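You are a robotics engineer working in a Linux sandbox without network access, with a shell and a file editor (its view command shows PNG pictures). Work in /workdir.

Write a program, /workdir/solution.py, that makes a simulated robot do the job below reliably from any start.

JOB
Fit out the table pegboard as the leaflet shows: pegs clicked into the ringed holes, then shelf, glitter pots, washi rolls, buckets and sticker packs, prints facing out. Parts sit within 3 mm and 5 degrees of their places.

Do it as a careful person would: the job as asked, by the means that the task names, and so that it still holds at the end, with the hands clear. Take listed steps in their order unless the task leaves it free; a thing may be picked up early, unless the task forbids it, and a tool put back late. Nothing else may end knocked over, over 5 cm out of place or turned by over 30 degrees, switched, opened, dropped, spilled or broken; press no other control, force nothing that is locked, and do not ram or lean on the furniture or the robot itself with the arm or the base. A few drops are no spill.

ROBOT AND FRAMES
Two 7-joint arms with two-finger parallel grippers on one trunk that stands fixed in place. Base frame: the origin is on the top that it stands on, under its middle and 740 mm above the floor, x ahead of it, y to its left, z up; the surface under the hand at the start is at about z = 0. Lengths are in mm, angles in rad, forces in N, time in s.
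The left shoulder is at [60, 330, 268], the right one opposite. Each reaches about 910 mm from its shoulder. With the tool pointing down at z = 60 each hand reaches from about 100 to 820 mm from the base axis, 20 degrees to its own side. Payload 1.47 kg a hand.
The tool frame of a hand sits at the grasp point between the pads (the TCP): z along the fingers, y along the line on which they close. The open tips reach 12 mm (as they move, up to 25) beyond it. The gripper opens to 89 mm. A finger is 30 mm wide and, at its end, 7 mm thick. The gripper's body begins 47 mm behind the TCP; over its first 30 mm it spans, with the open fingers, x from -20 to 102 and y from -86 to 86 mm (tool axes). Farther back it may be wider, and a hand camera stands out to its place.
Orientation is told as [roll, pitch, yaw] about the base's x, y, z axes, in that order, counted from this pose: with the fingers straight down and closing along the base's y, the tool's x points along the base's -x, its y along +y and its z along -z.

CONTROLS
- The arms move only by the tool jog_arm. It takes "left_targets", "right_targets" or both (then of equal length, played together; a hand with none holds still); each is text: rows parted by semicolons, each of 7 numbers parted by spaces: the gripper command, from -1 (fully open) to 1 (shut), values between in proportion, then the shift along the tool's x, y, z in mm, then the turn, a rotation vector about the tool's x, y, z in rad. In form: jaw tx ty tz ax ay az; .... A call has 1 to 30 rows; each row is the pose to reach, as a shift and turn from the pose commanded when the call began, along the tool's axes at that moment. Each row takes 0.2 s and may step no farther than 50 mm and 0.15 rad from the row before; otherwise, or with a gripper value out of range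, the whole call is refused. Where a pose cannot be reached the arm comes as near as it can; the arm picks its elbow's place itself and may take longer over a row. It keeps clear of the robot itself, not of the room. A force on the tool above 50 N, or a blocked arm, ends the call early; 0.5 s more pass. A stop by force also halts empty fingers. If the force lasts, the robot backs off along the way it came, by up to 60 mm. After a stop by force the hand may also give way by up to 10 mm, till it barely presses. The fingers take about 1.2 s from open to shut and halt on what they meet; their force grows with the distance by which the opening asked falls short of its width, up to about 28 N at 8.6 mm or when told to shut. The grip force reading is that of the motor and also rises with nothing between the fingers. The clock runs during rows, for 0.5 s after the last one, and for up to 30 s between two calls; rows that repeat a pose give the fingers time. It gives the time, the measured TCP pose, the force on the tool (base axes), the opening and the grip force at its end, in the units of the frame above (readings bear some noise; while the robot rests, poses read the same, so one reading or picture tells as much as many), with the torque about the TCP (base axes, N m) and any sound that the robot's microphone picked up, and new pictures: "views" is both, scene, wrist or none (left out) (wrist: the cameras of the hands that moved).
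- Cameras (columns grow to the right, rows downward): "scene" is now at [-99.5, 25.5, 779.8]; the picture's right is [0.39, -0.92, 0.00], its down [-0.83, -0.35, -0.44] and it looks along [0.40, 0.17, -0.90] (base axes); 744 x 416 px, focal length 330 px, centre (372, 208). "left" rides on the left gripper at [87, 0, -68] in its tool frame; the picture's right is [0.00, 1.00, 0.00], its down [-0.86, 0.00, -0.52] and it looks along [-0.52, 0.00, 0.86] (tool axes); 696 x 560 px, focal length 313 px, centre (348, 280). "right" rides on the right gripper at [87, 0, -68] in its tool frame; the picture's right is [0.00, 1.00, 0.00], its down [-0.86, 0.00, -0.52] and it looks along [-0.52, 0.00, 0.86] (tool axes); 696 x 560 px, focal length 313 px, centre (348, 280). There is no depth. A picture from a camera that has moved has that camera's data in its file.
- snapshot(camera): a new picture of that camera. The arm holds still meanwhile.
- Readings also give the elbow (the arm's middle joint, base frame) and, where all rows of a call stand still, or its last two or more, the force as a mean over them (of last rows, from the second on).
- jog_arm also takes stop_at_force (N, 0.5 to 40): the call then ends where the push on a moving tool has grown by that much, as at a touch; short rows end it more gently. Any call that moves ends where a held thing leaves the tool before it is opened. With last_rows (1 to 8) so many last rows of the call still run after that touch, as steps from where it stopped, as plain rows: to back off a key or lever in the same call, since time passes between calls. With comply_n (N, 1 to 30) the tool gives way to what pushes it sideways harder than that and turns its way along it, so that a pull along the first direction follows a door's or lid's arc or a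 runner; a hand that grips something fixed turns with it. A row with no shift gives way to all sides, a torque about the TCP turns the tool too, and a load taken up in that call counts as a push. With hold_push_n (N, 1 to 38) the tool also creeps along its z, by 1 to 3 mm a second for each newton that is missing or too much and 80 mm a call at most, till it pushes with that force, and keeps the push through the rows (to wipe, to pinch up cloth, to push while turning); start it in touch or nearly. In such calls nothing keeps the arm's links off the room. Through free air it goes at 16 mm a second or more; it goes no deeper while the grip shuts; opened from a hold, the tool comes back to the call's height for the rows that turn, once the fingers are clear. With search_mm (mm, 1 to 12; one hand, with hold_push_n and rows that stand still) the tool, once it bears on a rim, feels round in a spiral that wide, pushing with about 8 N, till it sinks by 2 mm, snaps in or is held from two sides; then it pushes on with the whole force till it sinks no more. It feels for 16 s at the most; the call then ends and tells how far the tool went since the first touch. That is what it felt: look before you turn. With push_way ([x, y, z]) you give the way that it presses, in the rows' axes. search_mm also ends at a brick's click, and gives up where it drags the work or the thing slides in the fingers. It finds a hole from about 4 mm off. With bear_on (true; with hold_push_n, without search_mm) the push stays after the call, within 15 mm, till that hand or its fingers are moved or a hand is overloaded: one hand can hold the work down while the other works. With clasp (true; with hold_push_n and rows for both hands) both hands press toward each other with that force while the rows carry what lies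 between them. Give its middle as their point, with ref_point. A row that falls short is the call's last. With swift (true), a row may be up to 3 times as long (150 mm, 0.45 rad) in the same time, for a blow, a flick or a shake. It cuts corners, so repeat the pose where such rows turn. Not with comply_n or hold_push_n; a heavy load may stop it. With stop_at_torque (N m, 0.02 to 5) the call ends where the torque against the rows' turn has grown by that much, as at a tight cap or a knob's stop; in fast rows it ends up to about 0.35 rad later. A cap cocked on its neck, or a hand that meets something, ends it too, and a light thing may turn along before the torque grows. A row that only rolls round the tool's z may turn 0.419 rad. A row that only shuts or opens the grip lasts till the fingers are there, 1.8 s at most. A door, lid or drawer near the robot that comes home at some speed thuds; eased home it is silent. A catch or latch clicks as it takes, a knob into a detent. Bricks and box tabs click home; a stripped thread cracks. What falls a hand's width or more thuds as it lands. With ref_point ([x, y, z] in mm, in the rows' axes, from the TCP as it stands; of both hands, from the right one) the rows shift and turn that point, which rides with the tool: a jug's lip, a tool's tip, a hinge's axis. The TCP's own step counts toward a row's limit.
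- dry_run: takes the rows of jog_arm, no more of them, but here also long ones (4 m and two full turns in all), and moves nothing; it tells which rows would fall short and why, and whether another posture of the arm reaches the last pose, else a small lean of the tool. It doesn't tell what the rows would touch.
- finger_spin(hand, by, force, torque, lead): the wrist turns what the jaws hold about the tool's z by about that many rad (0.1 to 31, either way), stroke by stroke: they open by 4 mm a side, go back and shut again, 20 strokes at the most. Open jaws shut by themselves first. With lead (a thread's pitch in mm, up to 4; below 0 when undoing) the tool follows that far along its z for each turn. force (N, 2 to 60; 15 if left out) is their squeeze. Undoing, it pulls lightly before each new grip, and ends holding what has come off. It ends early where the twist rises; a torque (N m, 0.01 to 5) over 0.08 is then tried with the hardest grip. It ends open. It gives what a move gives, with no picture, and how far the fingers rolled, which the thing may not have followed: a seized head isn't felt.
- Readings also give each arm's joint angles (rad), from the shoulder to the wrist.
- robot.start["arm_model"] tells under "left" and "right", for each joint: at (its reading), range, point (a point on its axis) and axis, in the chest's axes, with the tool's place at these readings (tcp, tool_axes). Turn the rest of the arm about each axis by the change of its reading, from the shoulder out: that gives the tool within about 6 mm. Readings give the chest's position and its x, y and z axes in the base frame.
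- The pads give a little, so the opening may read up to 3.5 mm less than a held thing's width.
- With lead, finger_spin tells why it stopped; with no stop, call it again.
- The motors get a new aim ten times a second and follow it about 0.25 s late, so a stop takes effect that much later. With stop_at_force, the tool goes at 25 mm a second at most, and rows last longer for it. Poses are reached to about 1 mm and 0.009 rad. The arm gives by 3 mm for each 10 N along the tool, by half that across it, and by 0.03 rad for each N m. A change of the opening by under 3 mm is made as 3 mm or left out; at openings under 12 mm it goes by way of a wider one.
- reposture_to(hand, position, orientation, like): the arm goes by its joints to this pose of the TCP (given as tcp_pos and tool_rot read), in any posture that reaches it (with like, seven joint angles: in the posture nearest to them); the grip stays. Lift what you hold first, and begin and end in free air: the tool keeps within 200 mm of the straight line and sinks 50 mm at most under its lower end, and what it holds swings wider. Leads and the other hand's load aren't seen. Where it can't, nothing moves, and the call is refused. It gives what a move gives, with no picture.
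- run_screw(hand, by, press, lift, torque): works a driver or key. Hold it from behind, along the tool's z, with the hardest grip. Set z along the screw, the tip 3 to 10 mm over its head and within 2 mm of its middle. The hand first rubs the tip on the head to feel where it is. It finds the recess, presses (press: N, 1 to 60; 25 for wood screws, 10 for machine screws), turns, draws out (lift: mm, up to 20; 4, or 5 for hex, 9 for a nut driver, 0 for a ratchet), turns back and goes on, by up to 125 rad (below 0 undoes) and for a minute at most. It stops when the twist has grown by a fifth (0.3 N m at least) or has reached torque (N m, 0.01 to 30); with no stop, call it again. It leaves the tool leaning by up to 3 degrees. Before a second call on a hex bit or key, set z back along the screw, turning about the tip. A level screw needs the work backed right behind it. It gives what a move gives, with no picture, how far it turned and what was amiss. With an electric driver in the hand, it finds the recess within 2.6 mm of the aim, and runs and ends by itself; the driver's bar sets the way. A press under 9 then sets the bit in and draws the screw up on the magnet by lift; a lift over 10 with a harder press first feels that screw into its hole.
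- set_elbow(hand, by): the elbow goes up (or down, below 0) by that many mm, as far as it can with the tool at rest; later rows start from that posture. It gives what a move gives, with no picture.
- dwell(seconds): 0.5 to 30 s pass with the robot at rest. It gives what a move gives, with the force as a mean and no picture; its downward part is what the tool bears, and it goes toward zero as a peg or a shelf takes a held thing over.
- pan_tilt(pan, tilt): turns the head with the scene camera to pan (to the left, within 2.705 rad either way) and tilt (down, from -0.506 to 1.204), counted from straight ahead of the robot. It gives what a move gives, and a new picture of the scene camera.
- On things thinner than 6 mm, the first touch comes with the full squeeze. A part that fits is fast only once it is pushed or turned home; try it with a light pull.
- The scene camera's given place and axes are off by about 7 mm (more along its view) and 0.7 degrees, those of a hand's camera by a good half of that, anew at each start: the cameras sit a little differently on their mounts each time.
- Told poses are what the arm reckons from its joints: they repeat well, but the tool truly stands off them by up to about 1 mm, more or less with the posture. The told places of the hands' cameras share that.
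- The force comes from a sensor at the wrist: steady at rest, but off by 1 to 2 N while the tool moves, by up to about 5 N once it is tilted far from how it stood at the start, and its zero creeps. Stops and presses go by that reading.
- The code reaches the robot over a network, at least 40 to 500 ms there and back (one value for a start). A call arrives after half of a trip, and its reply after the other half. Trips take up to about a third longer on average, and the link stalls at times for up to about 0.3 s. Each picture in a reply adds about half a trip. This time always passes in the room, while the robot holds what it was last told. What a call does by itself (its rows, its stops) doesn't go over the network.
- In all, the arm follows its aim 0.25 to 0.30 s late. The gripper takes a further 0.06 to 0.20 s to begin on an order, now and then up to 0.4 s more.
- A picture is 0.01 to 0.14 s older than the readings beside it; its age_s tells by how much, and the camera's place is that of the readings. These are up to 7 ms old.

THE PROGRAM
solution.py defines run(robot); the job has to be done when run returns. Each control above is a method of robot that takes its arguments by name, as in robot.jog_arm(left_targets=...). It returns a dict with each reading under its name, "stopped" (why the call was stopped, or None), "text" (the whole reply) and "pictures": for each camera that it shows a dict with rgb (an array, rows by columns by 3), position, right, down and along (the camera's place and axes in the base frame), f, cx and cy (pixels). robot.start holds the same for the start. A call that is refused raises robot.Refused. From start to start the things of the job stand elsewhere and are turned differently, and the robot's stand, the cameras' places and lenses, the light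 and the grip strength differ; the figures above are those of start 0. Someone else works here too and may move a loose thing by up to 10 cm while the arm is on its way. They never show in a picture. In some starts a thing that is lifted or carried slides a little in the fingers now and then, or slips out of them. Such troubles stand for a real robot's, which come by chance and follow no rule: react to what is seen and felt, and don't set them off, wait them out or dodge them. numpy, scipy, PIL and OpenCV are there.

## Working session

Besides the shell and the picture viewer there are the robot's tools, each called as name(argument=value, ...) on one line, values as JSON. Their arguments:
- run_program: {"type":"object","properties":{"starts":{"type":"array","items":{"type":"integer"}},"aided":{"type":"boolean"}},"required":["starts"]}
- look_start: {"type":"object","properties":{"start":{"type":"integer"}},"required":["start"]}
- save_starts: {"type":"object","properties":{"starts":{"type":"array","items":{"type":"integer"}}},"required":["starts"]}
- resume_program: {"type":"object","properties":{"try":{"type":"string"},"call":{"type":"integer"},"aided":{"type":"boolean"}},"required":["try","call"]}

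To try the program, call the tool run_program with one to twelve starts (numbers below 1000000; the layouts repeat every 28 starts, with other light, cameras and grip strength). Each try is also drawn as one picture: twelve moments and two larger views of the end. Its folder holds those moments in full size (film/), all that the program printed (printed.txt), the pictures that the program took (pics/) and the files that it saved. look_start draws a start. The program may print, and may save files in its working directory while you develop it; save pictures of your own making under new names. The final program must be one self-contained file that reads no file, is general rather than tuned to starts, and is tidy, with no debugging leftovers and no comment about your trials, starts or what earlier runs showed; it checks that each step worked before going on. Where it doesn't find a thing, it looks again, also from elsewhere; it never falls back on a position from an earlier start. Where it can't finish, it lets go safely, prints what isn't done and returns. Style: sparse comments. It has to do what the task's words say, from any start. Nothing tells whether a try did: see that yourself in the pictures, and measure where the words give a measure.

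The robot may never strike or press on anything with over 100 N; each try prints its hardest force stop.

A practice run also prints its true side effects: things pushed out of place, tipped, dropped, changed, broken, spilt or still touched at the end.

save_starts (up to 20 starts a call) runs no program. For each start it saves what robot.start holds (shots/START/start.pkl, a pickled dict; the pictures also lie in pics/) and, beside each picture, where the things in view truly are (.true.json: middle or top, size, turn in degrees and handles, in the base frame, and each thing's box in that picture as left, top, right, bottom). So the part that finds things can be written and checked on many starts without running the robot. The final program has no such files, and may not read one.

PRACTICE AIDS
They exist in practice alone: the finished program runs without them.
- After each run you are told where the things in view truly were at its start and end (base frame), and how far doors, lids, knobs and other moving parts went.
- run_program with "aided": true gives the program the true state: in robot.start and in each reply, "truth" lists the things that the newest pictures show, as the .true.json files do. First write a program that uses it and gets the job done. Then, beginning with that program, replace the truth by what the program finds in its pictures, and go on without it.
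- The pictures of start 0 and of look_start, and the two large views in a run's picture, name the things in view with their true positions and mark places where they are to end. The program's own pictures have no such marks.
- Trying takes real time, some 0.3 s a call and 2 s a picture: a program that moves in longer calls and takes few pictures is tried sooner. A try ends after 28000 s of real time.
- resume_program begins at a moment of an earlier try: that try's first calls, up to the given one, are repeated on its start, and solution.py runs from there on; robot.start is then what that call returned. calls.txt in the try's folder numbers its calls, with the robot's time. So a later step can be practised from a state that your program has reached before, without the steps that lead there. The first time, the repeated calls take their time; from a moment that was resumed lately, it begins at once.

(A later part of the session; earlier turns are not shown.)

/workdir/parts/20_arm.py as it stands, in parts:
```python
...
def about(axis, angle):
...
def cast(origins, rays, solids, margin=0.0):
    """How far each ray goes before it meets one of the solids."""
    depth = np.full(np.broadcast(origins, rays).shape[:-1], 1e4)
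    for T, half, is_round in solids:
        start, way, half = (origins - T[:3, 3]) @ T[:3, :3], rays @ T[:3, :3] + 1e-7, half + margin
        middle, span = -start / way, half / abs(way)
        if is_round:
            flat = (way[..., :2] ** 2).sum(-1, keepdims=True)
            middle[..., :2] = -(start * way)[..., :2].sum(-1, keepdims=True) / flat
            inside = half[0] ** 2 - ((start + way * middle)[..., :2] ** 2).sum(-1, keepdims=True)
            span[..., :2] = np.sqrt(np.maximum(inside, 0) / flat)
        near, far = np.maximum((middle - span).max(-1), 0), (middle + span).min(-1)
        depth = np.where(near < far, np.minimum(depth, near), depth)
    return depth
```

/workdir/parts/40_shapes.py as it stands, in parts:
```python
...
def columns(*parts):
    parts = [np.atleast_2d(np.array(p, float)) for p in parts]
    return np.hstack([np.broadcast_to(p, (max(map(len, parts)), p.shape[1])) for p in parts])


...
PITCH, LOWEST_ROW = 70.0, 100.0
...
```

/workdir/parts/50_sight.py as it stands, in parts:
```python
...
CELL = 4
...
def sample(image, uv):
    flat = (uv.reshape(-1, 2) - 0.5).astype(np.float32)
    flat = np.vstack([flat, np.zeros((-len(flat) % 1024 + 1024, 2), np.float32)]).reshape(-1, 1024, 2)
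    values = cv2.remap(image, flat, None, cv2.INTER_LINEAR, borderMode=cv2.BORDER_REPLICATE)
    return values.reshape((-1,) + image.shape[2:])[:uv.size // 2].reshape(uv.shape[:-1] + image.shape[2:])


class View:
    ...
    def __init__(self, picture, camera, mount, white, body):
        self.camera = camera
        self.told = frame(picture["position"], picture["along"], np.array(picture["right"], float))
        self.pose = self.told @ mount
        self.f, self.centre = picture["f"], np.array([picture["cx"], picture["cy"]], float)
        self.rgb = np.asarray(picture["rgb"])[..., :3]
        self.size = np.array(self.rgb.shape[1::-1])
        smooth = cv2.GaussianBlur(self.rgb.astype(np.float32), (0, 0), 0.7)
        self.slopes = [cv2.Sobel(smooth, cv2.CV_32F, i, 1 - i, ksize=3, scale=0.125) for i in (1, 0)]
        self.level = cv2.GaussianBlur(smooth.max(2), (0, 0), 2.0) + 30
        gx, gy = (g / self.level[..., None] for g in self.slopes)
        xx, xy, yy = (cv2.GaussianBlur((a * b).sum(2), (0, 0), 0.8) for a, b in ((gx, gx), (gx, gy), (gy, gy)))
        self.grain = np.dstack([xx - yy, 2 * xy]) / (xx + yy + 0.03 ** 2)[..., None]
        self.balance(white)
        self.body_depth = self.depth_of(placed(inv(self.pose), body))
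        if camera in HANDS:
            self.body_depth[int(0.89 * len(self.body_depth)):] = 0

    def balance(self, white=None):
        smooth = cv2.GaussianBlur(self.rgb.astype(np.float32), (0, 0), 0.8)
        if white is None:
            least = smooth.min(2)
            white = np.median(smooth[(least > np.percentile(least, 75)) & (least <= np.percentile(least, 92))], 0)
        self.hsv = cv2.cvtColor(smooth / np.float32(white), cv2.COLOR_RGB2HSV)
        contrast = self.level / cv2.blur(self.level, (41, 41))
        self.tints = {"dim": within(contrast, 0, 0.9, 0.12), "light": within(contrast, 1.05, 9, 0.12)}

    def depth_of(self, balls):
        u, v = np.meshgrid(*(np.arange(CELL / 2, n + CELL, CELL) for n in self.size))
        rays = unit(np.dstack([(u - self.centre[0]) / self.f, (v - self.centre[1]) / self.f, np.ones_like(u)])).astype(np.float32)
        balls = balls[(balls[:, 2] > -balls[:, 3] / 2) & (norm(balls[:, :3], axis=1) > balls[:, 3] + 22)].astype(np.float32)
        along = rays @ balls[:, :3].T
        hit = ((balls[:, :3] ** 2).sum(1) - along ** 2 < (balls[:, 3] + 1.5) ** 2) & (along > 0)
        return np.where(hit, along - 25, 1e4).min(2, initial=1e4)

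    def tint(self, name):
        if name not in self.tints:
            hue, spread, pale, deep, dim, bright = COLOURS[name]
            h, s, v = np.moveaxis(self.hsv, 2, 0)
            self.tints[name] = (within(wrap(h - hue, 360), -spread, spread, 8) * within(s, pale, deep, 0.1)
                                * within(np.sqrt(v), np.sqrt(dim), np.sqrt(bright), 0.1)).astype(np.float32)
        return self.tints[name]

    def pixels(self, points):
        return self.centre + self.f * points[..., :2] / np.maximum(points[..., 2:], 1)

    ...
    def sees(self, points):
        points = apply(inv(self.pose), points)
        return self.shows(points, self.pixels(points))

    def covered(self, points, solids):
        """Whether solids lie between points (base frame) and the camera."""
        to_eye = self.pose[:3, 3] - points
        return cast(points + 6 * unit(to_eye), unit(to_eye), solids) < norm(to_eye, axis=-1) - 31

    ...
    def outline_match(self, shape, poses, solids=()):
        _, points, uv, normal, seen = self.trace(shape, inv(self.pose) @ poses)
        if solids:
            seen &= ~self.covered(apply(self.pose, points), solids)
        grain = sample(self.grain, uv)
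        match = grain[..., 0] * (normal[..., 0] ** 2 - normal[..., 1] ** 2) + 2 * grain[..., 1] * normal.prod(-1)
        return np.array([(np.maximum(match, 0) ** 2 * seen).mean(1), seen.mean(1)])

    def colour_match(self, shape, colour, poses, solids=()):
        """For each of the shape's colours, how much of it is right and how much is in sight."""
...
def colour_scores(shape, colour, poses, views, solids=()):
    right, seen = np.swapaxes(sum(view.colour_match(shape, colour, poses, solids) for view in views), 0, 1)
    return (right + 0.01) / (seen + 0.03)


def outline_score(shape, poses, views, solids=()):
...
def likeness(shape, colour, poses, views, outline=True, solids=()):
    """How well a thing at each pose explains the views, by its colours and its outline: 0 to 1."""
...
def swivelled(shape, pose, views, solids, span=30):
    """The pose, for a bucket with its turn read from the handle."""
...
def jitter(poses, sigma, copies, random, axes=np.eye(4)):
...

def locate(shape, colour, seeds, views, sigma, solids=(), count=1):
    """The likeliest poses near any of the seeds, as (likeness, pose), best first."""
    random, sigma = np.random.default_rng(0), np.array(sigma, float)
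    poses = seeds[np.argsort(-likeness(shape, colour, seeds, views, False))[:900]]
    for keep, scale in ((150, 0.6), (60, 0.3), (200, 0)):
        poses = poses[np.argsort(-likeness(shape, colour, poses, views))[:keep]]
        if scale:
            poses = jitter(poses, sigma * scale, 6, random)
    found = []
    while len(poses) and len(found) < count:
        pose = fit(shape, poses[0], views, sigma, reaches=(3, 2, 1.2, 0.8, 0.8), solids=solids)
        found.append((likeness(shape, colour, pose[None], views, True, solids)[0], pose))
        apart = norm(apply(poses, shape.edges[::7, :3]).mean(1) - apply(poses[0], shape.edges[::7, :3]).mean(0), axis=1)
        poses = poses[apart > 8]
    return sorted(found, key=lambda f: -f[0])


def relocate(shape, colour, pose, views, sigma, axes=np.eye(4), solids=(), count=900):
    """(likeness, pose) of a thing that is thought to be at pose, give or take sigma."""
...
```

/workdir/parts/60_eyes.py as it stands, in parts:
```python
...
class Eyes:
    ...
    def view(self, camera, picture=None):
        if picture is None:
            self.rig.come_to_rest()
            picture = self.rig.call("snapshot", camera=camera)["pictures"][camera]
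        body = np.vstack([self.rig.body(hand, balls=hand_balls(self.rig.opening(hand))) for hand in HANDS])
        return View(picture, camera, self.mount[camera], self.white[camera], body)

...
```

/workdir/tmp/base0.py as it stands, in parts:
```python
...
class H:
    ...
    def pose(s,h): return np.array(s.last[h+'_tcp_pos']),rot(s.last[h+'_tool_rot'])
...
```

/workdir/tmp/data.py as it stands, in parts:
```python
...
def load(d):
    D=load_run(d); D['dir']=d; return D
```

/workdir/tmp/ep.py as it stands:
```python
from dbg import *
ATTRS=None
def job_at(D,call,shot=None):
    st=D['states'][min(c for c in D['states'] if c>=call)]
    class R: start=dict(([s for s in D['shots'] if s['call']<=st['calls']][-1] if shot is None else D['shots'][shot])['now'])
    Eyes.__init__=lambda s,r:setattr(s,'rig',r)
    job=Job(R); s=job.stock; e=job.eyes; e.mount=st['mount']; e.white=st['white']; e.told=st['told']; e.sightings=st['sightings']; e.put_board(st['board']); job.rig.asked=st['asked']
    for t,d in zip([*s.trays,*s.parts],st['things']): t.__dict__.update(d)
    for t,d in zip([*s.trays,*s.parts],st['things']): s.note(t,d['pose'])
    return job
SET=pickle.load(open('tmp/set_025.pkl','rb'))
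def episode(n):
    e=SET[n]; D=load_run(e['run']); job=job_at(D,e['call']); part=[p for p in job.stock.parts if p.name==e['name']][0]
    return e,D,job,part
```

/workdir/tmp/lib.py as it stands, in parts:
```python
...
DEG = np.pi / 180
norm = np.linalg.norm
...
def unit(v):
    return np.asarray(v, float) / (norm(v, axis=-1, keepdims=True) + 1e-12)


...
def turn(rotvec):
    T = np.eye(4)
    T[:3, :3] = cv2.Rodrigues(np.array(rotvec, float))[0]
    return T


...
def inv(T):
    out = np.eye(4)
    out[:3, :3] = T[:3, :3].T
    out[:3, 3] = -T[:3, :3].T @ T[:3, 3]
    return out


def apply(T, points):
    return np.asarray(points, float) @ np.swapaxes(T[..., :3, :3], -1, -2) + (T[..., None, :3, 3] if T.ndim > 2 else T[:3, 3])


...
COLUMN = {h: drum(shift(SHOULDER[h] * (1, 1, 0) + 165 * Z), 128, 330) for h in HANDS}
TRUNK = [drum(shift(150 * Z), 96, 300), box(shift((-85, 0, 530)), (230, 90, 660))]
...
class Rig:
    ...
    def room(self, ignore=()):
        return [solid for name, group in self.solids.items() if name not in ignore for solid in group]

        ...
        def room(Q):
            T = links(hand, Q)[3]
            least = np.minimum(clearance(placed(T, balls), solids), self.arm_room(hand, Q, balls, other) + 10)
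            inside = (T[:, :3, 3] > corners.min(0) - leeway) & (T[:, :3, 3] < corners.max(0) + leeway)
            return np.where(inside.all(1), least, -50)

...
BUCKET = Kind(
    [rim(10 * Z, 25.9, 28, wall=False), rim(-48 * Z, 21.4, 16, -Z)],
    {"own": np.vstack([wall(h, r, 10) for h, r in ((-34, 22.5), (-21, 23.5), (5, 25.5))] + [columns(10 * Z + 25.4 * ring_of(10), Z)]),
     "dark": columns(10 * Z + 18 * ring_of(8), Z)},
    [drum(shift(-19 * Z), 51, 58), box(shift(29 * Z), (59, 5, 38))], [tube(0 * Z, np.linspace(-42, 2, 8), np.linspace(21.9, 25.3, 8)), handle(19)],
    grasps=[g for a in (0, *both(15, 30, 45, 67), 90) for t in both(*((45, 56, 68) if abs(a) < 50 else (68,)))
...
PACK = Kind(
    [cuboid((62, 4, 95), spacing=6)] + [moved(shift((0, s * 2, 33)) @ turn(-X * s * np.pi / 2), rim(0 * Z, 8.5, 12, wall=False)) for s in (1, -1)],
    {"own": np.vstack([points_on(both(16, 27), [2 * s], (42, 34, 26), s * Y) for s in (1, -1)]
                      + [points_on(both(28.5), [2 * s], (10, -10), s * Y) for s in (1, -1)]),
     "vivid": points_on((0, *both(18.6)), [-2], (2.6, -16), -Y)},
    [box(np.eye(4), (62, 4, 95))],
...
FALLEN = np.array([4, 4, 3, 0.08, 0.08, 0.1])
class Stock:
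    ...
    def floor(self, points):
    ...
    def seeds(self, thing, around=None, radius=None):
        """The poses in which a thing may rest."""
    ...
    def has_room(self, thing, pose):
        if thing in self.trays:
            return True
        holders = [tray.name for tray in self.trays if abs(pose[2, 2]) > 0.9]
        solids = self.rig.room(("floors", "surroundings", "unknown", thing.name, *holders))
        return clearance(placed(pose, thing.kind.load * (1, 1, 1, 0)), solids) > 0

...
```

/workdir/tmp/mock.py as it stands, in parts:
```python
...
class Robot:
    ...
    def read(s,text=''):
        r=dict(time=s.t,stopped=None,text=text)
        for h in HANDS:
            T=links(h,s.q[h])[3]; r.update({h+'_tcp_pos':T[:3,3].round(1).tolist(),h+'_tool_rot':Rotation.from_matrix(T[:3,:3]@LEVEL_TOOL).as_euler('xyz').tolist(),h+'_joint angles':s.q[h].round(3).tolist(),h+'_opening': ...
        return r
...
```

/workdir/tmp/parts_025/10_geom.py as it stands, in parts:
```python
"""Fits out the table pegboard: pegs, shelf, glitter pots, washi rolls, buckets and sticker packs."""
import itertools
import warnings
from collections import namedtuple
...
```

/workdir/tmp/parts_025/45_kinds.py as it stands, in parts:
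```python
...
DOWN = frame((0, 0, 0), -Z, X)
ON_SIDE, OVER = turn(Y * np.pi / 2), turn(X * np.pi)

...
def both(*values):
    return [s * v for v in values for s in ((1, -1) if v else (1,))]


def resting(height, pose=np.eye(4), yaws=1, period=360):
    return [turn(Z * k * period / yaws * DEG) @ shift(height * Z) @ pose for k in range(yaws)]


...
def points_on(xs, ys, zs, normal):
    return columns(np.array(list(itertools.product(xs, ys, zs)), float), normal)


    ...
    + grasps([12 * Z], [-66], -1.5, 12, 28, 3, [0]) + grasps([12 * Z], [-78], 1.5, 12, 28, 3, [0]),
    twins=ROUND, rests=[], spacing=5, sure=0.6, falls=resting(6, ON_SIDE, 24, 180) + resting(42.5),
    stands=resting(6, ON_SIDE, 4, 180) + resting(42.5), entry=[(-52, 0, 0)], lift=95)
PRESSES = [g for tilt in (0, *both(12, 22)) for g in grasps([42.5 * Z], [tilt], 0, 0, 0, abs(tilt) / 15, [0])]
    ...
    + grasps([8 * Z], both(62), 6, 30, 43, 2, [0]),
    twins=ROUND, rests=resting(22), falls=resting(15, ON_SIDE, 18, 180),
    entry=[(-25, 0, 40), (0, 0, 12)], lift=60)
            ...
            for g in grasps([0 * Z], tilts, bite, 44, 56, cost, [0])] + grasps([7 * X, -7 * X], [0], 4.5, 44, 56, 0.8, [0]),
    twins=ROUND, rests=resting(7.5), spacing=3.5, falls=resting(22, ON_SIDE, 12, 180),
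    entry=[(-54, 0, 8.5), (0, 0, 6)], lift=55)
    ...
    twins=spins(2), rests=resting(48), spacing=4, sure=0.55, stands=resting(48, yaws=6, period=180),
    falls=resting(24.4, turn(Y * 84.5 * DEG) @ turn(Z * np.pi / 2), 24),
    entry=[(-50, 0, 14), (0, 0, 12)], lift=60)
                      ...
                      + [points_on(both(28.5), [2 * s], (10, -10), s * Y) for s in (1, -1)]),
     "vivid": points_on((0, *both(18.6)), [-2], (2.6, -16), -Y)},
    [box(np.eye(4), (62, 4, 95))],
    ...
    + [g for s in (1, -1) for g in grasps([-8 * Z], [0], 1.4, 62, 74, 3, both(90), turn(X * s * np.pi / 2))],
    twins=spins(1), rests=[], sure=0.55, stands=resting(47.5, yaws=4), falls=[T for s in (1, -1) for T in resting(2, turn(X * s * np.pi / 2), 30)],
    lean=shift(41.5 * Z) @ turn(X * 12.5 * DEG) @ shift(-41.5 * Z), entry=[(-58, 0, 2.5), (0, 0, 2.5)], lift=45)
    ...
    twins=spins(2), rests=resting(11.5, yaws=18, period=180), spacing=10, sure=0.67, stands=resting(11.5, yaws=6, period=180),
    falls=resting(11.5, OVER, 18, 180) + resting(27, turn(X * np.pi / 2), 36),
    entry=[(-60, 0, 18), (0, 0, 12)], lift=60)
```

View /workdir/tmp/m0.png

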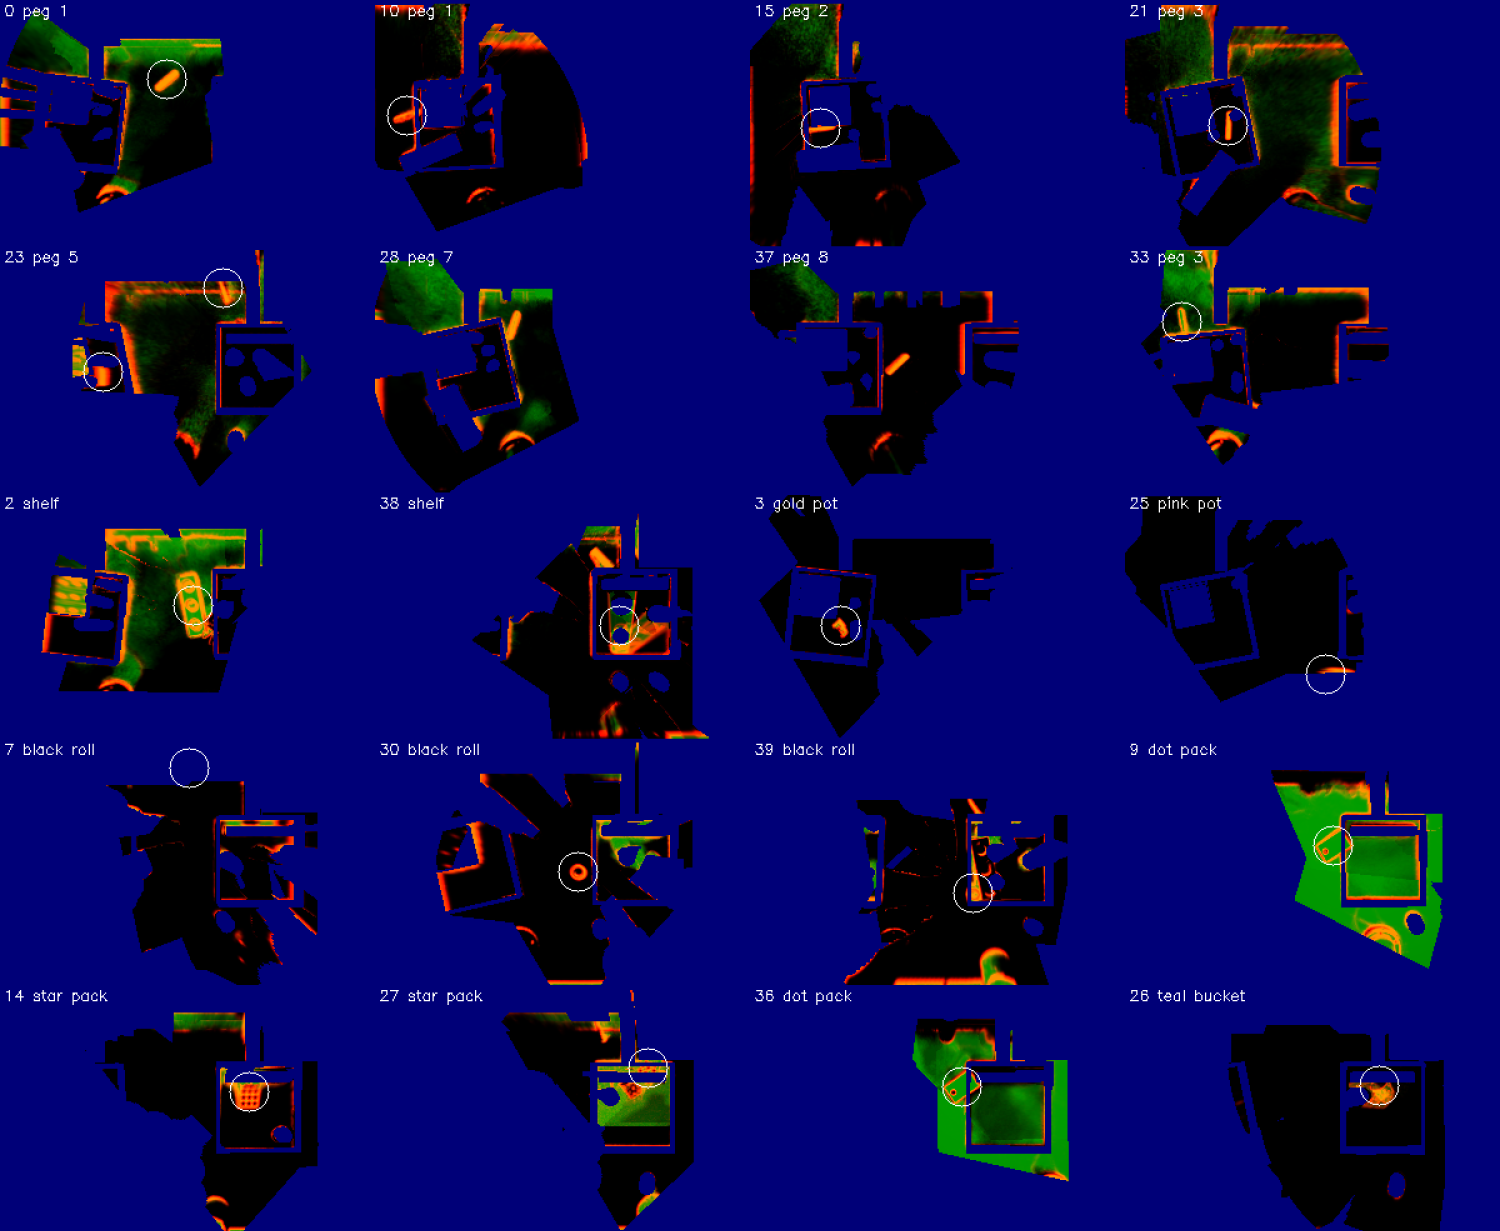

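```bash
cd /workdir && python3 - <<'E'
def sub(f,a,b,n=1):
    s=open(f).read(); assert s.count(a)>=1,(f,a); open(f,'w').write(s.replace(a,b,n))
sub('parts/50_sight.py','''    right, seen = np.swapaxes(sum(view.colour_match(shape, colour, poses, solids) for view in views), 0, 1)
    return (right + 0.01) / (seen + 0.03)
''','''    right, seen = np.swapaxes(sum(view.colour_match(shape, colour, poses, solids) for view in views), 0, 1)
    unseen = np.array([[0.7 if isinstance(shape, Kind) and label != "own" else 0.33] for label in shape.patches])
    return (right + 0.03 * unseen) / (seen + 0.03)
''')
sub('parts/50_sight.py','''def locate(shape, colour, seeds, views, sigma, solids=(), count=1):
    """The likeliest poses near any of the seeds, as (likeness, pose), best first."""
    random, sigma = np.random.default_rng(0), np.array(sigma, float)
    poses = seeds[np.argsort(-likeness(shape, colour, seeds, views, False))[:900]]
    for keep, scale in ((150, 0.6), (60, 0.3), (200, 0)):
        poses = poses[np.argsort(-likeness(shape, colour, poses, views))[:keep]]
        if scale:
            poses = jitter(poses, sigma * scale, 6, random)
''','''def locate(shape, colour, seeds, views, sigma, solids=(), count=1, scales=(0.6, 0.3), settle=np.array):
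    """The likeliest poses near any of the seeds, as (likeness, pose), best first."""
    random, sigma = np.random.default_rng(0), np.array(sigma, float)
    poses = seeds[np.argsort(-likeness(shape, colour, seeds, views, False))[:900]]
    for scale in (*scales, 0):
        poses = poses[np.argsort(-likeness(shape, colour, poses, views))[:60 if scale == scales[-1] else 150]]
        if scale:
            poses = (settle if scale > 0.6 else np.array)(jitter(poses, sigma * scale, 6, random))
''')
# kinds: falls are orientations
sub('parts/45_kinds.py','falls=resting(6, ON_SIDE, 24, 180) + resting(42.5),\n    stands=resting(6, ON_SIDE, 4, 180) + resting(42.5),','falls=[ON_SIDE] * 9 + [UPRIGHT],\n    stands=resting(6, ON_SIDE, 4, 180),')
sub('parts/45_kinds.py','falls=resting(15, ON_SIDE, 18, 180)','falls=[ON_SIDE, ON_SIDE, UPRIGHT]')
sub('parts/45_kinds.py','falls=resting(22, ON_SIDE, 12, 180)','falls=[ON_SIDE, UPRIGHT]')
sub('parts/45_kinds.py','falls=resting(24.4, turn(Y * 84.5 * DEG) @ turn(Z * np.pi / 2), 24)','falls=[turn(Y * a * DEG) @ turn(Z * b * DEG) for a in (0, 45, 85, 85) for b in range(0, 180, 30)]')
sub('parts/45_kinds.py','stands=resting(47.5, yaws=4), falls=[T for s in (1, -1) for T in resting(2, turn(X * s * np.pi / 2), 30)],','stands=[T for s in (1, -1) for T in resting(2, turn(X * s * np.pi / 2), 4)],\n    falls=[turn(X * a * DEG) for a in both(90, 90, 90, 40)],')
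sub('parts/45_kinds.py','falls=resting(11.5, OVER, 18, 180) + resting(27, turn(X * np.pi / 2), 36)','falls=[UPRIGHT, UPRIGHT, OVER, turn(X * np.pi / 2)]')
sub('parts/45_kinds.py','ON_SIDE, OVER = turn(Y * np.pi / 2), turn(X * np.pi)','UPRIGHT, ON_SIDE, OVER = np.eye(4), turn(Y * np.pi / 2), turn(X * np.pi)')
sub('parts/45_kinds.py','''     "vivid": points_on((0, *both(18.6)), [-2], (2.6, -16), -Y)},''','''     "vivid": points_on((0, *both(18.6)), [-2], (2.6, -16), -Y), "own back": points_on((0, *both(18.6)), [2], (2.6, -16, -34.6), Y)},''')
E
cat > tmp/hunt.py <<'E'
from ep import *
class Clues:
    def __init__(self, stock, colour):
        xs, ys = np.arange(-622, 160, 4), np.arange(-640, 556, 4)
        self.shape = len(xs), len(ys)
        self.points = apply(stock.eyes.board, np.array(list(itertools.product(xs, ys, [-LOWEST_ROW])), float))
        self.points[:, 2] = stock.floor(self.points) + 8
        self.stock, self.colour = stock, colour
        self.sums = np.zeros((len(self.points), 2))
    def add(self, view):
        eye = view.pose[:3, 3]
        distance = norm(self.points - eye, axis=1)
        seen = np.flatnonzero(view.sees(self.points) & (distance < 620))
        seen = seen[cast(eye, unit(self.points[seen] - eye), self.stock.rig.room(["floors"]) + TRUNK + list(COLUMN.values()), 4) > distance[seen] + 12]
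        energy = sum((slope ** 2).sum(2) for slope in view.slopes) / view.level ** 2
        edges = (energy / (energy + TH ** 2)) ** 2 * cv2.erode(cv2.dilate(view.tint(self.colour), np.ones((7, 7))), np.ones((3, 3)))
        marks = sample(cv2.GaussianBlur(edges.astype(np.float32), (0, 0), 1.6), view.pixels(apply(inv(view.pose), self.points[seen])))
        self.sums[seen] += columns(marks[:, None], 1) * ((300 / distance[seen]) ** 2)[:, None]
    def peaks(self, count, size):
        marks, weight = self.sums.T
        strength = cv2.GaussianBlur((marks / (weight + 0.25)).reshape(self.shape), (0, 0), size / 4).ravel()
        for _ in range(count):
            n=strength.argmax(); yield strength[n], self.points[n]
            strength[norm(self.points - self.points[n], axis=1) < 55] = 0
TH=float(os.environ.get('TH',.06))
if __name__=='__main__':
  for n in map(int,sys.argv[1:]) if sys.argv[1:] else range(len(SET)):
    e,D,job,part=episode(n); t=time.time(); C=Clues(job.stock,part.colour)
    for i in e['views'][:3]: C.add(D['view'](i))
    ps=list(C.peaks(6,14)); tr=[np.array(t['centre']) for t in e['truth']]
    print(n,e['name'],len(e['views']),' '.join(f"{s:.2f}"+(lambda d:f'*{d:.0f}' if d<70 else '')(min([norm(p[:2]-c[:2]) for c in tr]+[999])) for s,p in ps))
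E
./build.sh; export OMP_NUM_THREADS=1; time timeout 500 python3 tmp/hunt.py
```

```text
0 peg 1 2 0.24*4 0.07 0.07*53 0.05 0.04 0.04
1 peg 1 2 0.25*6 0.18 0.15 0.08 0.08 0.08
2 shelf 2 0.23 0.22*68 0.21*16 0.19 0.13*49 0.12
3 gold pot 4 0.19*2 0.02 0.02*53 0.01 0.01 0.01
4 teal bucket 2 0.32*16 0.07 0.05*43 0.04*53 0.03*69 0.00*65
5 peg 3 9 0.15 0.14 0.13 0.10 0.09 0.09
6 gold pot 2 0.11*8 0.01 0.01 0.00 0.00*50 0.00
7 black roll 9 0.13 0.12 0.12 0.08 0.07 0.06
8 teal bucket 2 0.35*3 0.04*57 0.02*54 0.02*58 0.02*53 0.01*57
9 dot pack 9 0.15*39 0.13 0.13*47 0.10*49 0.09 0.09
10 peg 1 3 0.26*5 0.14 0.12 0.10 0.10 0.08
11 shelf 2 0.26*66 0.24*12 0.22 0.17 0.12 0.10*49
12 gold pot 3 0.17*11 0.07 0.03 0.03 0.01*66 0.01
13 teal bucket 2 0.21*23 0.11*32 0.07*51 0.05 0.02*50 0.01
14 star pack 9 0.54*11 0.16*52 0.14*66 0.13 0.11*50 0.10*65
15 peg 2 6 0.20*19 0.11*38 0.09 0.09 0.09 0.08
16 peg 4 2 0.17 0.08*13 0.07 0.07 0.06 0.05
17 shelf 2 0.27 0.25*23 0.23*62 0.22 0.18*66 0.16*36
18 gold pot 5 0.16*4 0.03*52 0.02 0.01 0.01 0.01*53
19 red bucket 6 0.34*3 0.23*54 0.12 0.10*54 0.10*58 0.05*56
20 dot pack 2 0.26 0.22 0.19*36 0.17 0.16 0.15
21 peg 3 9 0.23*16 0.14 0.13 0.12 0.12 0.11
22 peg 5 2 0.33*20 0.32*13 0.16*44 0.13 0.12 0.11
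23 peg 5 3 0.45*16 0.28*15 0.22 0.18 0.18 0.14
24 shelf 2 0.27 0.25 0.25*15 0.24*68 0.12 0.10
25 pink pot 4 0.10*30 0.02*33 0.01 0.01 0.00*35 0.00*63
26 teal bucket 9 0.28*29 0.10 0.07 0.05*48 0.03*30 0.02
27 star pack 9 0.27 0.23*1 0.23 0.18 0.10 0.09*60
28 peg 7 2 0.24 0.13 0.10 0.07 0.04 0.04
29 pink pot 3 0.07*15 0.01*41 0.00*49 0.00*53 0.00*64 0.00
30 black roll 2 0.33*6 0.16 0.15 0.14 0.13 0.10
31 red bucket 9 0.32*21 0.06 0.05*53 0.04*44 0.03 0.02*65
32 star pack 2 0.22 0.17*37 0.12*41 0.10*46 0.10 0.10
33 peg 3 2 0.17*18 0.11 0.10*39 0.09 0.08 0.08
34 pink roll 2 0.21*7 0.02*48 0.01*52 0.01*53 0.00*59 0.00*60
35 teal bucket 2 0.18*19 0.09*38 0.09*52 0.05 0.03*49 0.01
36 dot pack 9 0.13*38 0.09*40 0.09*47 0.06 0.06 0.05
37 peg 8 2 0.30 0.15 0.14 0.11 0.10 0.09
38 shelf 9 0.34 0.24 0.17 0.16 0.14 0.14
39 black roll 2 0.30*11 0.24 0.24 0.24 0.21 0.19
40 teal bucket 9 0.28*16 0.15*42 0.10*59 0.07*43 0.03 0.01
real	0m25.543s
user	0m24.113s
sys	0m1.420s
```

```bash
cd /workdir && python3 - <<'E'
def sub(f,a,b,n=1):
    s=open(f).read(); assert s.count(a)>=1,(f,a); open(f,'w').write(s.replace(a,b,n))
sub('parts/50_sight.py','''def locate(shape, colour, seeds, views, sigma, solids=(), count=1, scales=(0.6, 0.3), settle=np.array):
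    """The likeliest poses near any of the seeds, as (likeness, pose), best first."""
    random, sigma = np.random.default_rng(0), np.array(sigma, float)
    poses = seeds[np.argsort(-likeness(shape, colour, seeds, views, False))[:900]]
    for scale in (*scales, 0):
        poses = poses[np.argsort(-likeness(shape, colour, poses, views))[:60 if scale == scales[-1] else 150]]
        if scale:
            poses = (settle if scale > 0.6 else np.array)(jitter(poses, sigma * scale, 6, random))
''','''def locate(shape, colour, seeds, views, sigma, solids=(), count=1):
    """The likeliest poses near any of the seeds, as (likeness, pose), best first."""
    random, sigma = np.random.default_rng(0), np.array(sigma, float)
    poses = seeds[np.argsort(-likeness(shape, colour, seeds, views, False))[:900]]
    for keep, scale in ((150, 0.6), (60, 0.3), (200, 0)):
        poses = poses[np.argsort(-likeness(shape, colour, poses, views))[:keep]]
        if scale:
            poses = jitter(poses, sigma * scale, 6, random)
''')
sub('parts/10_geom.py','import itertools\n','import copy\nimport itertools\n')
sub('parts/50_sight.py','''        gx, gy = (g / self.level[..., None] for g in self.slopes)
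        xx, xy, yy = (cv2.GaussianBlur((a * b).sum(2), (0, 0), 0.8) for a, b in ((gx, gx), (gx, gy), (gy, gy)))
        self.grain = np.dstack([xx - yy, 2 * xy]) / (xx + yy + 0.03 ** 2)[..., None]
''','''        self.grain = self.grain_of(0.8, 0.03)
''')
sub('parts/50_sight.py','''    def balance(self, white=None):
''','''    def grain_of(self, blur, faint):
        """The direction of the edges, as a doubled angle, times how clear they are."""
        gx, gy = (g / self.level[..., None] for g in self.slopes)
        xx, xy, yy = (cv2.GaussianBlur((a * b).sum(2), (0, 0), blur) for a, b in ((gx, gx), (gx, gy), (gy, gy)))
        return np.dstack([xx - yy, 2 * xy]) / (xx + yy + faint ** 2)[..., None]

    def softened(self):
        view = copy.copy(self)
        view.grain = self.grain_of(2.6, 0.025)
        return view

    def apart_from(self, colour, solids):
        """A copy in which a colour counts for less where the solids show."""
        view, depth = copy.copy(self), cast(self.pose[:3, 3], self.rays(2) @ self.pose[:3, :3].T, solids, 0.5)
        view.tints = {**self.tints, colour: self.tint(colour) * (1 - 0.5 * cv2.resize(np.float32(depth < 1e3), tuple(self.size)))}
        return view

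    def rays(self, cell):
        u, v = np.meshgrid(*(np.arange(cell / 2, n, cell) for n in self.size))
        return unit(np.dstack([(u - self.centre[0]) / self.f, (v - self.centre[1]) / self.f, np.ones_like(u)]))

    def balance(self, white=None):
''')
sub('parts/50_sight.py','''        u, v = np.meshgrid(*(np.arange(CELL / 2, n + CELL, CELL) for n in self.size))
        rays = unit(np.dstack([(u - self.centre[0]) / self.f, (v - self.centre[1]) / self.f, np.ones_like(u)])).astype(np.float32)
''','''        rays = self.rays(CELL).astype(np.float32)
''')
E
cat >> tmp/hunt.py <<'E'
E
cat > tmp/loc.py <<'E'
from hunt import *
REACH=170
def settler(S,thing,spot):
    kind=thing.kind; ax=np.arange(-REACH,REACH+1,2.)
    origins=np.stack([*np.meshgrid(spot[0]+ax,spot[1]+ax,indexing='ij'),np.full((len(ax),)*2,130.)],-1)
    sup=S.rig.room(['board','surroundings',thing.name]+[p.name for p in S.parts if p.hung])
    H=(130-cast(origins,-Z,[s for s in sup if norm(s[0][:2,3]-spot[:2])<REACH*1.5+norm(s[1][:2])])).astype(np.float32)
    balls=kind.load/(1,1,1,1.2); r=int(balls[:,3].min()*.7/2)
    H=cv2.dilate(H,cv2.getStructuringElement(cv2.MORPH_ELLIPSE,(2*r+1,)*2))
    balls=balls[::len(balls)//60+1]; rad=np.minimum(balls[:,3],min(h.min() for _,h,_ in kind.solids) if kind is PACK else 99)
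    def settle(poses):
        P=apply(poses,balls[:,:3]); ij=np.clip((P[...,:2]-spot[:2]+REACH+1)/2,0,len(ax)-1).astype(int)
        poses[:,2,3]+=(H[ij[...,0],ij[...,1]]+rad-P[...,2]).max(1); return poses
    return settle
def search(S,thing,views,spot,N=int(os.environ.get('N',16000))):
    kind=thing.kind; random=np.random.default_rng(0); settle=settler(S,thing,spot)
    alike=[s for t in (*S.trays,*S.parts) if t is not thing and (t.colour or 'wood')==thing.colour for s in S.rig.solids.get(t.name,[])]
    hiders=S.rig.room(('floors','surroundings',thing.name))
    views=sorted((v for v in views if v.sees(spot[None])[0]),key=lambda v:norm(v.pose[:3,3]-spot)+300*v.covered(spot,hiders))[:3]
    if not views: return []
    views=[v.apart_from(thing.colour,alike) for v in views]; soft=[v.softened() for v in views]
    size=norm(kind.load[:,:3],axis=1).max()
    poses=np.array(kind.falls)[random.integers(len(kind.falls),size=N)]
    tilt=random.normal(0,1,(N,3))*(1,1,0)*random.choice([0,0,.15,.4],(N,1))
    poses[:,:3,:3]=Rotation.from_rotvec(tilt).as_matrix()@about(2,random.uniform(0,2*np.pi,N))@poses[:,:3,:3]
    poses[:,:3,3]=spot+random.normal(0,10+size*.35,(N,3))*(1,1,0)
    poses=settle(poses)
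    poses=poses[np.argsort(-likeness(kind,thing.colour,poses,soft,False))[:N//4]]
    for keep,scale in ((250,1.6),(150,1.1),(100,.7)):
        poses=poses[np.argsort(-likeness(kind,thing.colour,poses,soft))[:keep]]
        poses=settle(jitter(poses,FALLEN*scale,7,random))
    out=[]
    for likely,pose in locate(kind,thing.colour,poses,views,FALLEN,hiders,2):
        if kind is BUCKET: likely,pose=relocate(kind,thing.colour,swivelled(kind,pose,views,hiders,90),views,FALLEN/2,solids=hiders,count=200)
        seen=sum(v.outline_match(kind,pose[None],hiders)[1,0] for v in views)
        out.append((likely,pose,seen,S.has_room(thing,pose)))
    return out
if __name__=='__main__':
  for n in map(int,sys.argv[1:]) if sys.argv[1:] else range(len(SET)):
    e,D,job,part=episode(n); t=time.time(); C=Clues(job.stock,part.colour); vs=[D['view'](i) for i in e['views'][:3]]
    for v in vs: C.add(v)
    tr=[np.array(t['centre']) for t in e['truth']]; res=[]
    for s,p in C.peaks(3,14):
        r=search(job.stock,part,vs,p)
        if r: res.append(max(r,key=lambda x:x[0]))
    res.sort(key=lambda x:-x[0])
    print(n,e['name'],f'{time.time()-t:.0f}s',' | '.join(f"{l:.2f} d{min([norm(T[:3,3]-c) for c in tr]+[999]):.0f} s{s:.1f}{'' if ok else ' X'}" for l,T,s,ok in res),'tilt',f"{np.degrees(np.arccos(res[0][1][2,2])):.0f}" if res else '',[t['tilt'] for t in e['truth']],flush=True)
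E
./build.sh; export OMP_NUM_THREADS=1; (timeout 560 python3 tmp/loc.py $(seq 0 20) > tmp/a.txt &  timeout 560 python3 tmp/loc.py $(seq 21 40) > tmp/b.txt; wait); cat tmp/a.txt tmp/b.txt
```

```text
Traceback (most recent call last):
  File "/workdir/tmp/loc.py", line 44, in <module>
    r=search(job.stock,part,vs,p)
  File "/workdir/tmp/loc.py", line 16, in search
    kind=thing.kind; random=np.random.default_rng(0); settle=settler(S,thing,spot)
                                                             ~~~~~~~^^^^^^^^^^^^^^
  File "/workdir/tmp/loc.py", line 7, in settler
    H=(130-cast(origins,-Z,[s for s in sup if norm(s[0][:2,3]-spot[:2])<REACH*1.5+norm(s[1][:2])])).astype(np.float32)
           ~~~~^^^^^^^^^^^^^^^^^^^^^^^^^^^^^^^^^^^^^^^^^^^^^^^^^^^^^^^^^^^^^^^^^^^^^^^^^^^^^^^^^^^
  File "/workdir/tmp/lib.py", line 285, in cast
    span[..., :2] = np.sqrt(np.maximum(inside, 0) / flat)
    ~~~~^^^^^^^^^
ValueError: could not broadcast input array from shape (171,171,1) into shape (2,)
Traceback (most recent call last):
  File "/workdir/tmp/loc.py", line 44, in <module>
    r=search(job.stock,part,vs,p)
  File "/workdir/tmp/loc.py", line 16, in search
    kind=thing.kind; random=np.random.default_rng(0); settle=settler(S,thing,spot)
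                                                             ~~~~~~~^^^^^^^^^^^^^^
  File "/workdir/tmp/loc.py", line 7, in settler
    H=(130-cast(origins,-Z,[s for s in sup if norm(s[0][:2,3]-spot[:2])<REACH*1.5+norm(s[1][:2])])).astype(np.float32)
           ~~~~^^^^^^^^^^^^^^^^^^^^^^^^^^^^^^^^^^^^^^^^^^^^^^^^^^^^^^^^^^^^^^^^^^^^^^^^^^^^^^^^^^^
  File "/workdir/tmp/lib.py", line 285, in cast
    span[..., :2] = np.sqrt(np.maximum(inside, 0) / flat)
    ~~~~^^^^^^^^^
ValueError: could not broadcast input array from shape (171,171,1) into shape (2,)
```

```bash
cd /workdir && python3 - <<'E'
def sub(f,a,b,n=1):
    s=open(f).read(); assert s.count(a)>=1,(f,a); open(f,'w').write(s.replace(a,b,n))
sub('parts/20_arm.py','''    depth = np.full(np.broadcast(origins, rays).shape[:-1], 1e4)
''','''    origins, rays = np.broadcast_arrays(origins, rays)
    depth = np.full(rays.shape[:-1], 1e4)
''')
sub('parts/50_sight.py','np.arange(cell / 2, n, cell)','np.arange(0, n, cell) + cell / 2')
E
./build.sh; export OMP_NUM_THREADS=1; (timeout 560 python3 tmp/loc.py $(seq 0 20) > tmp/a.txt &  timeout 560 python3 tmp/loc.py $(seq 21 40) > tmp/b.txt; wait); cat tmp/a.txt tmp/b.txt
```

```text
0 peg 1 4s 0.75 d1 s1.4 | 0.74 d2 s1.4 | 0.63 d174 s0.6 tilt 87 [90]
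1 peg 1 3s 0.77 d1 s1.4 | 0.72 d505 s0.8 | 0.70 d527 s0.3 tilt 92 [90]
2 shelf 8s 0.82 d1 s1.4 | 0.82 d1 s1.4 | 0.82 d1 s1.4 tilt 0 [0]
3 gold pot 3s 0.69 d4 s0.8 | 0.57 d2 s0.8 | 0.37 d174 s1.5 tilt 62 [90]
4 teal bucket 6s 0.75 d2 s1.5 | 0.75 d2 s1.5 | 0.75 d2 s1.5 tilt 84 [84]
5 peg 3 3s 0.69 d793 s0.5 | 0.48 d892 s0.8 | 0.45 d880 s0.8 tilt 83 [90]
6 gold pot 3s 0.83 d1 s1.5 | 0.39 d43 s1.4 | 0.24 d142 s1.2 tilt 0 [0]
7 black roll 6s 0.53 d382 s0.8 | 0.52 d390 s0.2 | 0.33 d499 s0.3 tilt 20 [90]
8 teal bucket 6s 0.68 d3 s1.2 | 0.68 d3 s1.2 | 0.68 d3 s1.2 tilt 81 [97]
9 dot pack 6s 0.89 d1 s1.9 X | 0.89 d1 s1.9 X | 0.60 d170 s1.1 X tilt 96 [96]
10 peg 1 6s 0.66 d1 s2.4 | 0.40 d437 s1.4 | 0.40 d437 s1.4 tilt 82 [99]
11 shelf 7s 0.85 d2 s1.4 | 0.85 d2 s1.4 | 0.85 d2 s1.4 tilt 1 [1]
12 gold pot 4s 0.67 d1 s2.0 | 0.47 d133 s0.7 | 0.35 d508 s1.2 tilt 90 [90]
13 teal bucket 6s 0.69 d2 s1.6 | 0.69 d2 s1.6 | 0.69 d2 s1.6 tilt 2 [0]
14 star pack 7s 0.74 d3 s1.9 | 0.74 d3 s1.9 | 0.74 d3 s1.9 tilt 79 [79]
15 peg 2 5s 0.78 d1 s1.2 | 0.77 d1 s1.2 | 0.65 d419 s0.2 tilt 92 [90]
16 peg 4 3s 0.68 d299 s0.7 | 0.56 d19 s0.8 | 0.54 d154 s1.7 tilt 108 [90]
17 shelf 8s 0.86 d1 s1.5 | 0.86 d1 s1.5 | 0.86 d1 s1.5 tilt 2 [2]
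18 gold pot 4s 0.74 d2 s2.4 | 0.74 d3 s2.3 | 0.31 d256 s1.0 tilt 2 [180]
19 red bucket 8s 0.58 d6 s2.1 | 0.57 d2 s2.1 | 0.40 d166 s0.5 X tilt 92 [85]
20 dot pack 3s 0.87 d2 s1.2 | 0.62 d265 s0.7 | 0.58 d202 s0.6 tilt 96 [96]
21 peg 3 6s 0.80 d0 s2.3 | 0.54 d358 s1.4 X | 0.53 d362 s1.4 tilt 90 [90]
22 peg 5 4s 0.72 d1 s1.5 | 0.72 d1 s1.6 | 0.68 d26 s0.8 tilt 88 [90, 90]
23 peg 5 6s 0.61 d22 s1.7 | 0.49 d205 s2.0 X | 0.41 d50 s2.2 tilt 112 [90, 90]
24 shelf 7s 0.82 d1 s1.6 | 0.82 d1 s1.6 | 0.42 d263 s0.3 tilt 1 [1]
25 pink pot 2s 0.76 d11 s0.4 | 0.72 d18 s0.3 | 0.67 d42 s0.3 tilt 101 [90]
26 teal bucket 9s 0.72 d2 s2.3 | 0.72 d2 s2.3 | 0.72 d2 s2.3 tilt 55 [55]
27 star pack 7s 0.57 d174 s1.1 X | 0.51 d30 s1.9 | 0.48 d31 s1.9 tilt 94 [106]
28 peg 7 4s 0.76 d999 s1.4 | 0.76 d999 s1.4 | 0.53 d999 s1.7 tilt 88 []
29 pink pot 3s 0.79 d2 s0.6 | 0.78 d2 s0.7 | 0.77 d2 s0.6 tilt 86 [90]
30 black roll 4s 0.92 d1 s1.2 | 0.57 d354 s0.2 | 0.51 d350 s0.2 tilt 1 [180]
31 red bucket 7s 0.75 d1 s1.9 | 0.75 d1 s1.9 | 0.52 d477 s0.2 tilt 45 [45]
32 star pack 5s 0.88 d0 s1.1 | 0.88 d0 s1.1 | 0.57 d175 s0.4 tilt 89 [90]
33 peg 3 4s 0.82 d2 s1.1 | 0.82 d2 s1.1 | 0.00 d257 s0.0 X tilt 92 [90]
34 pink roll 5s 0.90 d2 s1.1 | 0.90 d2 s1.1 | 0.90 d2 s1.1 tilt 0 [0]
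35 teal bucket 6s 0.78 d1 s1.6 | 0.78 d1 s1.6 | 0.77 d2 s1.6 tilt 0 [0]
36 dot pack 7s 0.89 d2 s1.6 | 0.89 d2 s1.6 | 0.89 d2 s1.6 tilt 98 [97]
37 peg 8 3s 0.71 d999 s1.6 | 0.57 d999 s0.6 | 0.53 d999 s0.7 tilt 89 []
38 shelf 9s 0.73 d12 s1.3 X | 0.58 d315 s0.3 | 0.50 d21 s1.6 tilt 146 [34]
39 black roll 4s 0.83 d2 s1.2 | 0.53 d325 s0.2 | 0.52 d345 s0.2 tilt 8 [9]
40 teal bucket 10s 0.74 d1 s2.1 | 0.73 d2 s2.1 | 0.73 d2 s2.1 tilt 84 [85]
```

```bash
cd /workdir; grep '>>>' runs/025_start94/log.txt | grep -n "confirm.*False\|DROP\|missed" | cut -c1-150 | head -24; echo; grep '>>>' runs/025_start99/log.txt | grep -n "confirm.*False\|DROP\|missed" | cut -c1-150 | head -24
```

```text
1:>>> DROPS {'teal roll', 'blue pot', 'dot pack', 'peg 4', 'teal bucket'}
21:>>>   DROP peg 1 #63 at [491. 360. 148.] hung False
37:>>>   !trouble the fingers missed it fail
58:>>>   !trouble the fingers missed it fail
61:>>>   !trouble the fingers missed it fail
64:>>>   !trouble the fingers missed it fail
67:>>>   !trouble the fingers missed it fail
70:>>>   !trouble the fingers missed it fail
76:>>>   DROP peg 4 #254 at [420. 479. 144.] hung False
134:>>>   confirm v71l False L0.33 moved [0. 0. 0.] -
139:>>>   confirm v74l False L0.49 moved [0. 0. 0.] -
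144:>>>   confirm v77l False L0.49 moved [0. 0. 0.] -
149:>>>   confirm v80l False L0.48 moved [0. 0. 0.] -
154:>>>   confirm v83l False L0.49 moved [0. 0. 0.] -
192:>>>   DROP blue pot #682 at [518. 310. 340.] hung False
200:>>>   DROP blue pot #715 at [426. 368. 218.] hung False
239:>>>   !trouble the fingers missed it fail
245:>>>   DROP red bucket #930 at [457.  92. 186.] hung False
282:>>>   DROP dot pack #1046 at [451. -49. 200.] hung False

1:>>> DROPS {'peg 8', 'black roll', 'dot pack', 'teal bucket', 'shelf'}
61:>>>   DROP peg 8 #260 at [441. 363. 153.] hung False
66:>>>   !trouble the fingers missed it fail
71:>>>   confirm v39l,40l False L0.44 moved [0. 0. 0.] -
96:>>>   confirm v59l False L0.47 moved [0. 0. 0.] -
102:>>>   !trouble the fingers missed it fail
105:>>>   !trouble the fingers missed it fail
108:>>>   !trouble the fingers missed it fail
111:>>>   !trouble the fingers missed it fail
130:>>>   !trouble the fingers missed it fail
133:>>>   !trouble the fingers missed it fail
136:>>>   !trouble the fingers missed it fail
138:>>>   confirm v80l False L0.40 moved [0. 0. 0.] -
143:>>>   confirm v83l False L0.41 moved [0. 0. 0.] -
148:>>>   confirm v86l,87l False L0.47 moved [0. 0. 0.] est-true [-11.1  -7.7   0.8] yaw 94 tilt 1
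157:>>>   DROP shelf #565 at [299.  -0. 239.] hung False
199:>>>   DROP black roll #669 at [244.  81.  77.] hung False
206:>>>   !trouble the fingers missed it fail
212:>>>   !trouble the fingers missed it fail
218:>>>   !trouble the fingers missed it fail
226:>>>   confirm v129l,130l False L0.24 moved [0. 0. 0.] est-true [147.4 545.2  12.4] yaw 177 tilt 11
241:>>>   !trouble the fingers missed it fail
245:>>>   !trouble the fingers missed it fail
249:>>>   !trouble the fingers missed it fail
```

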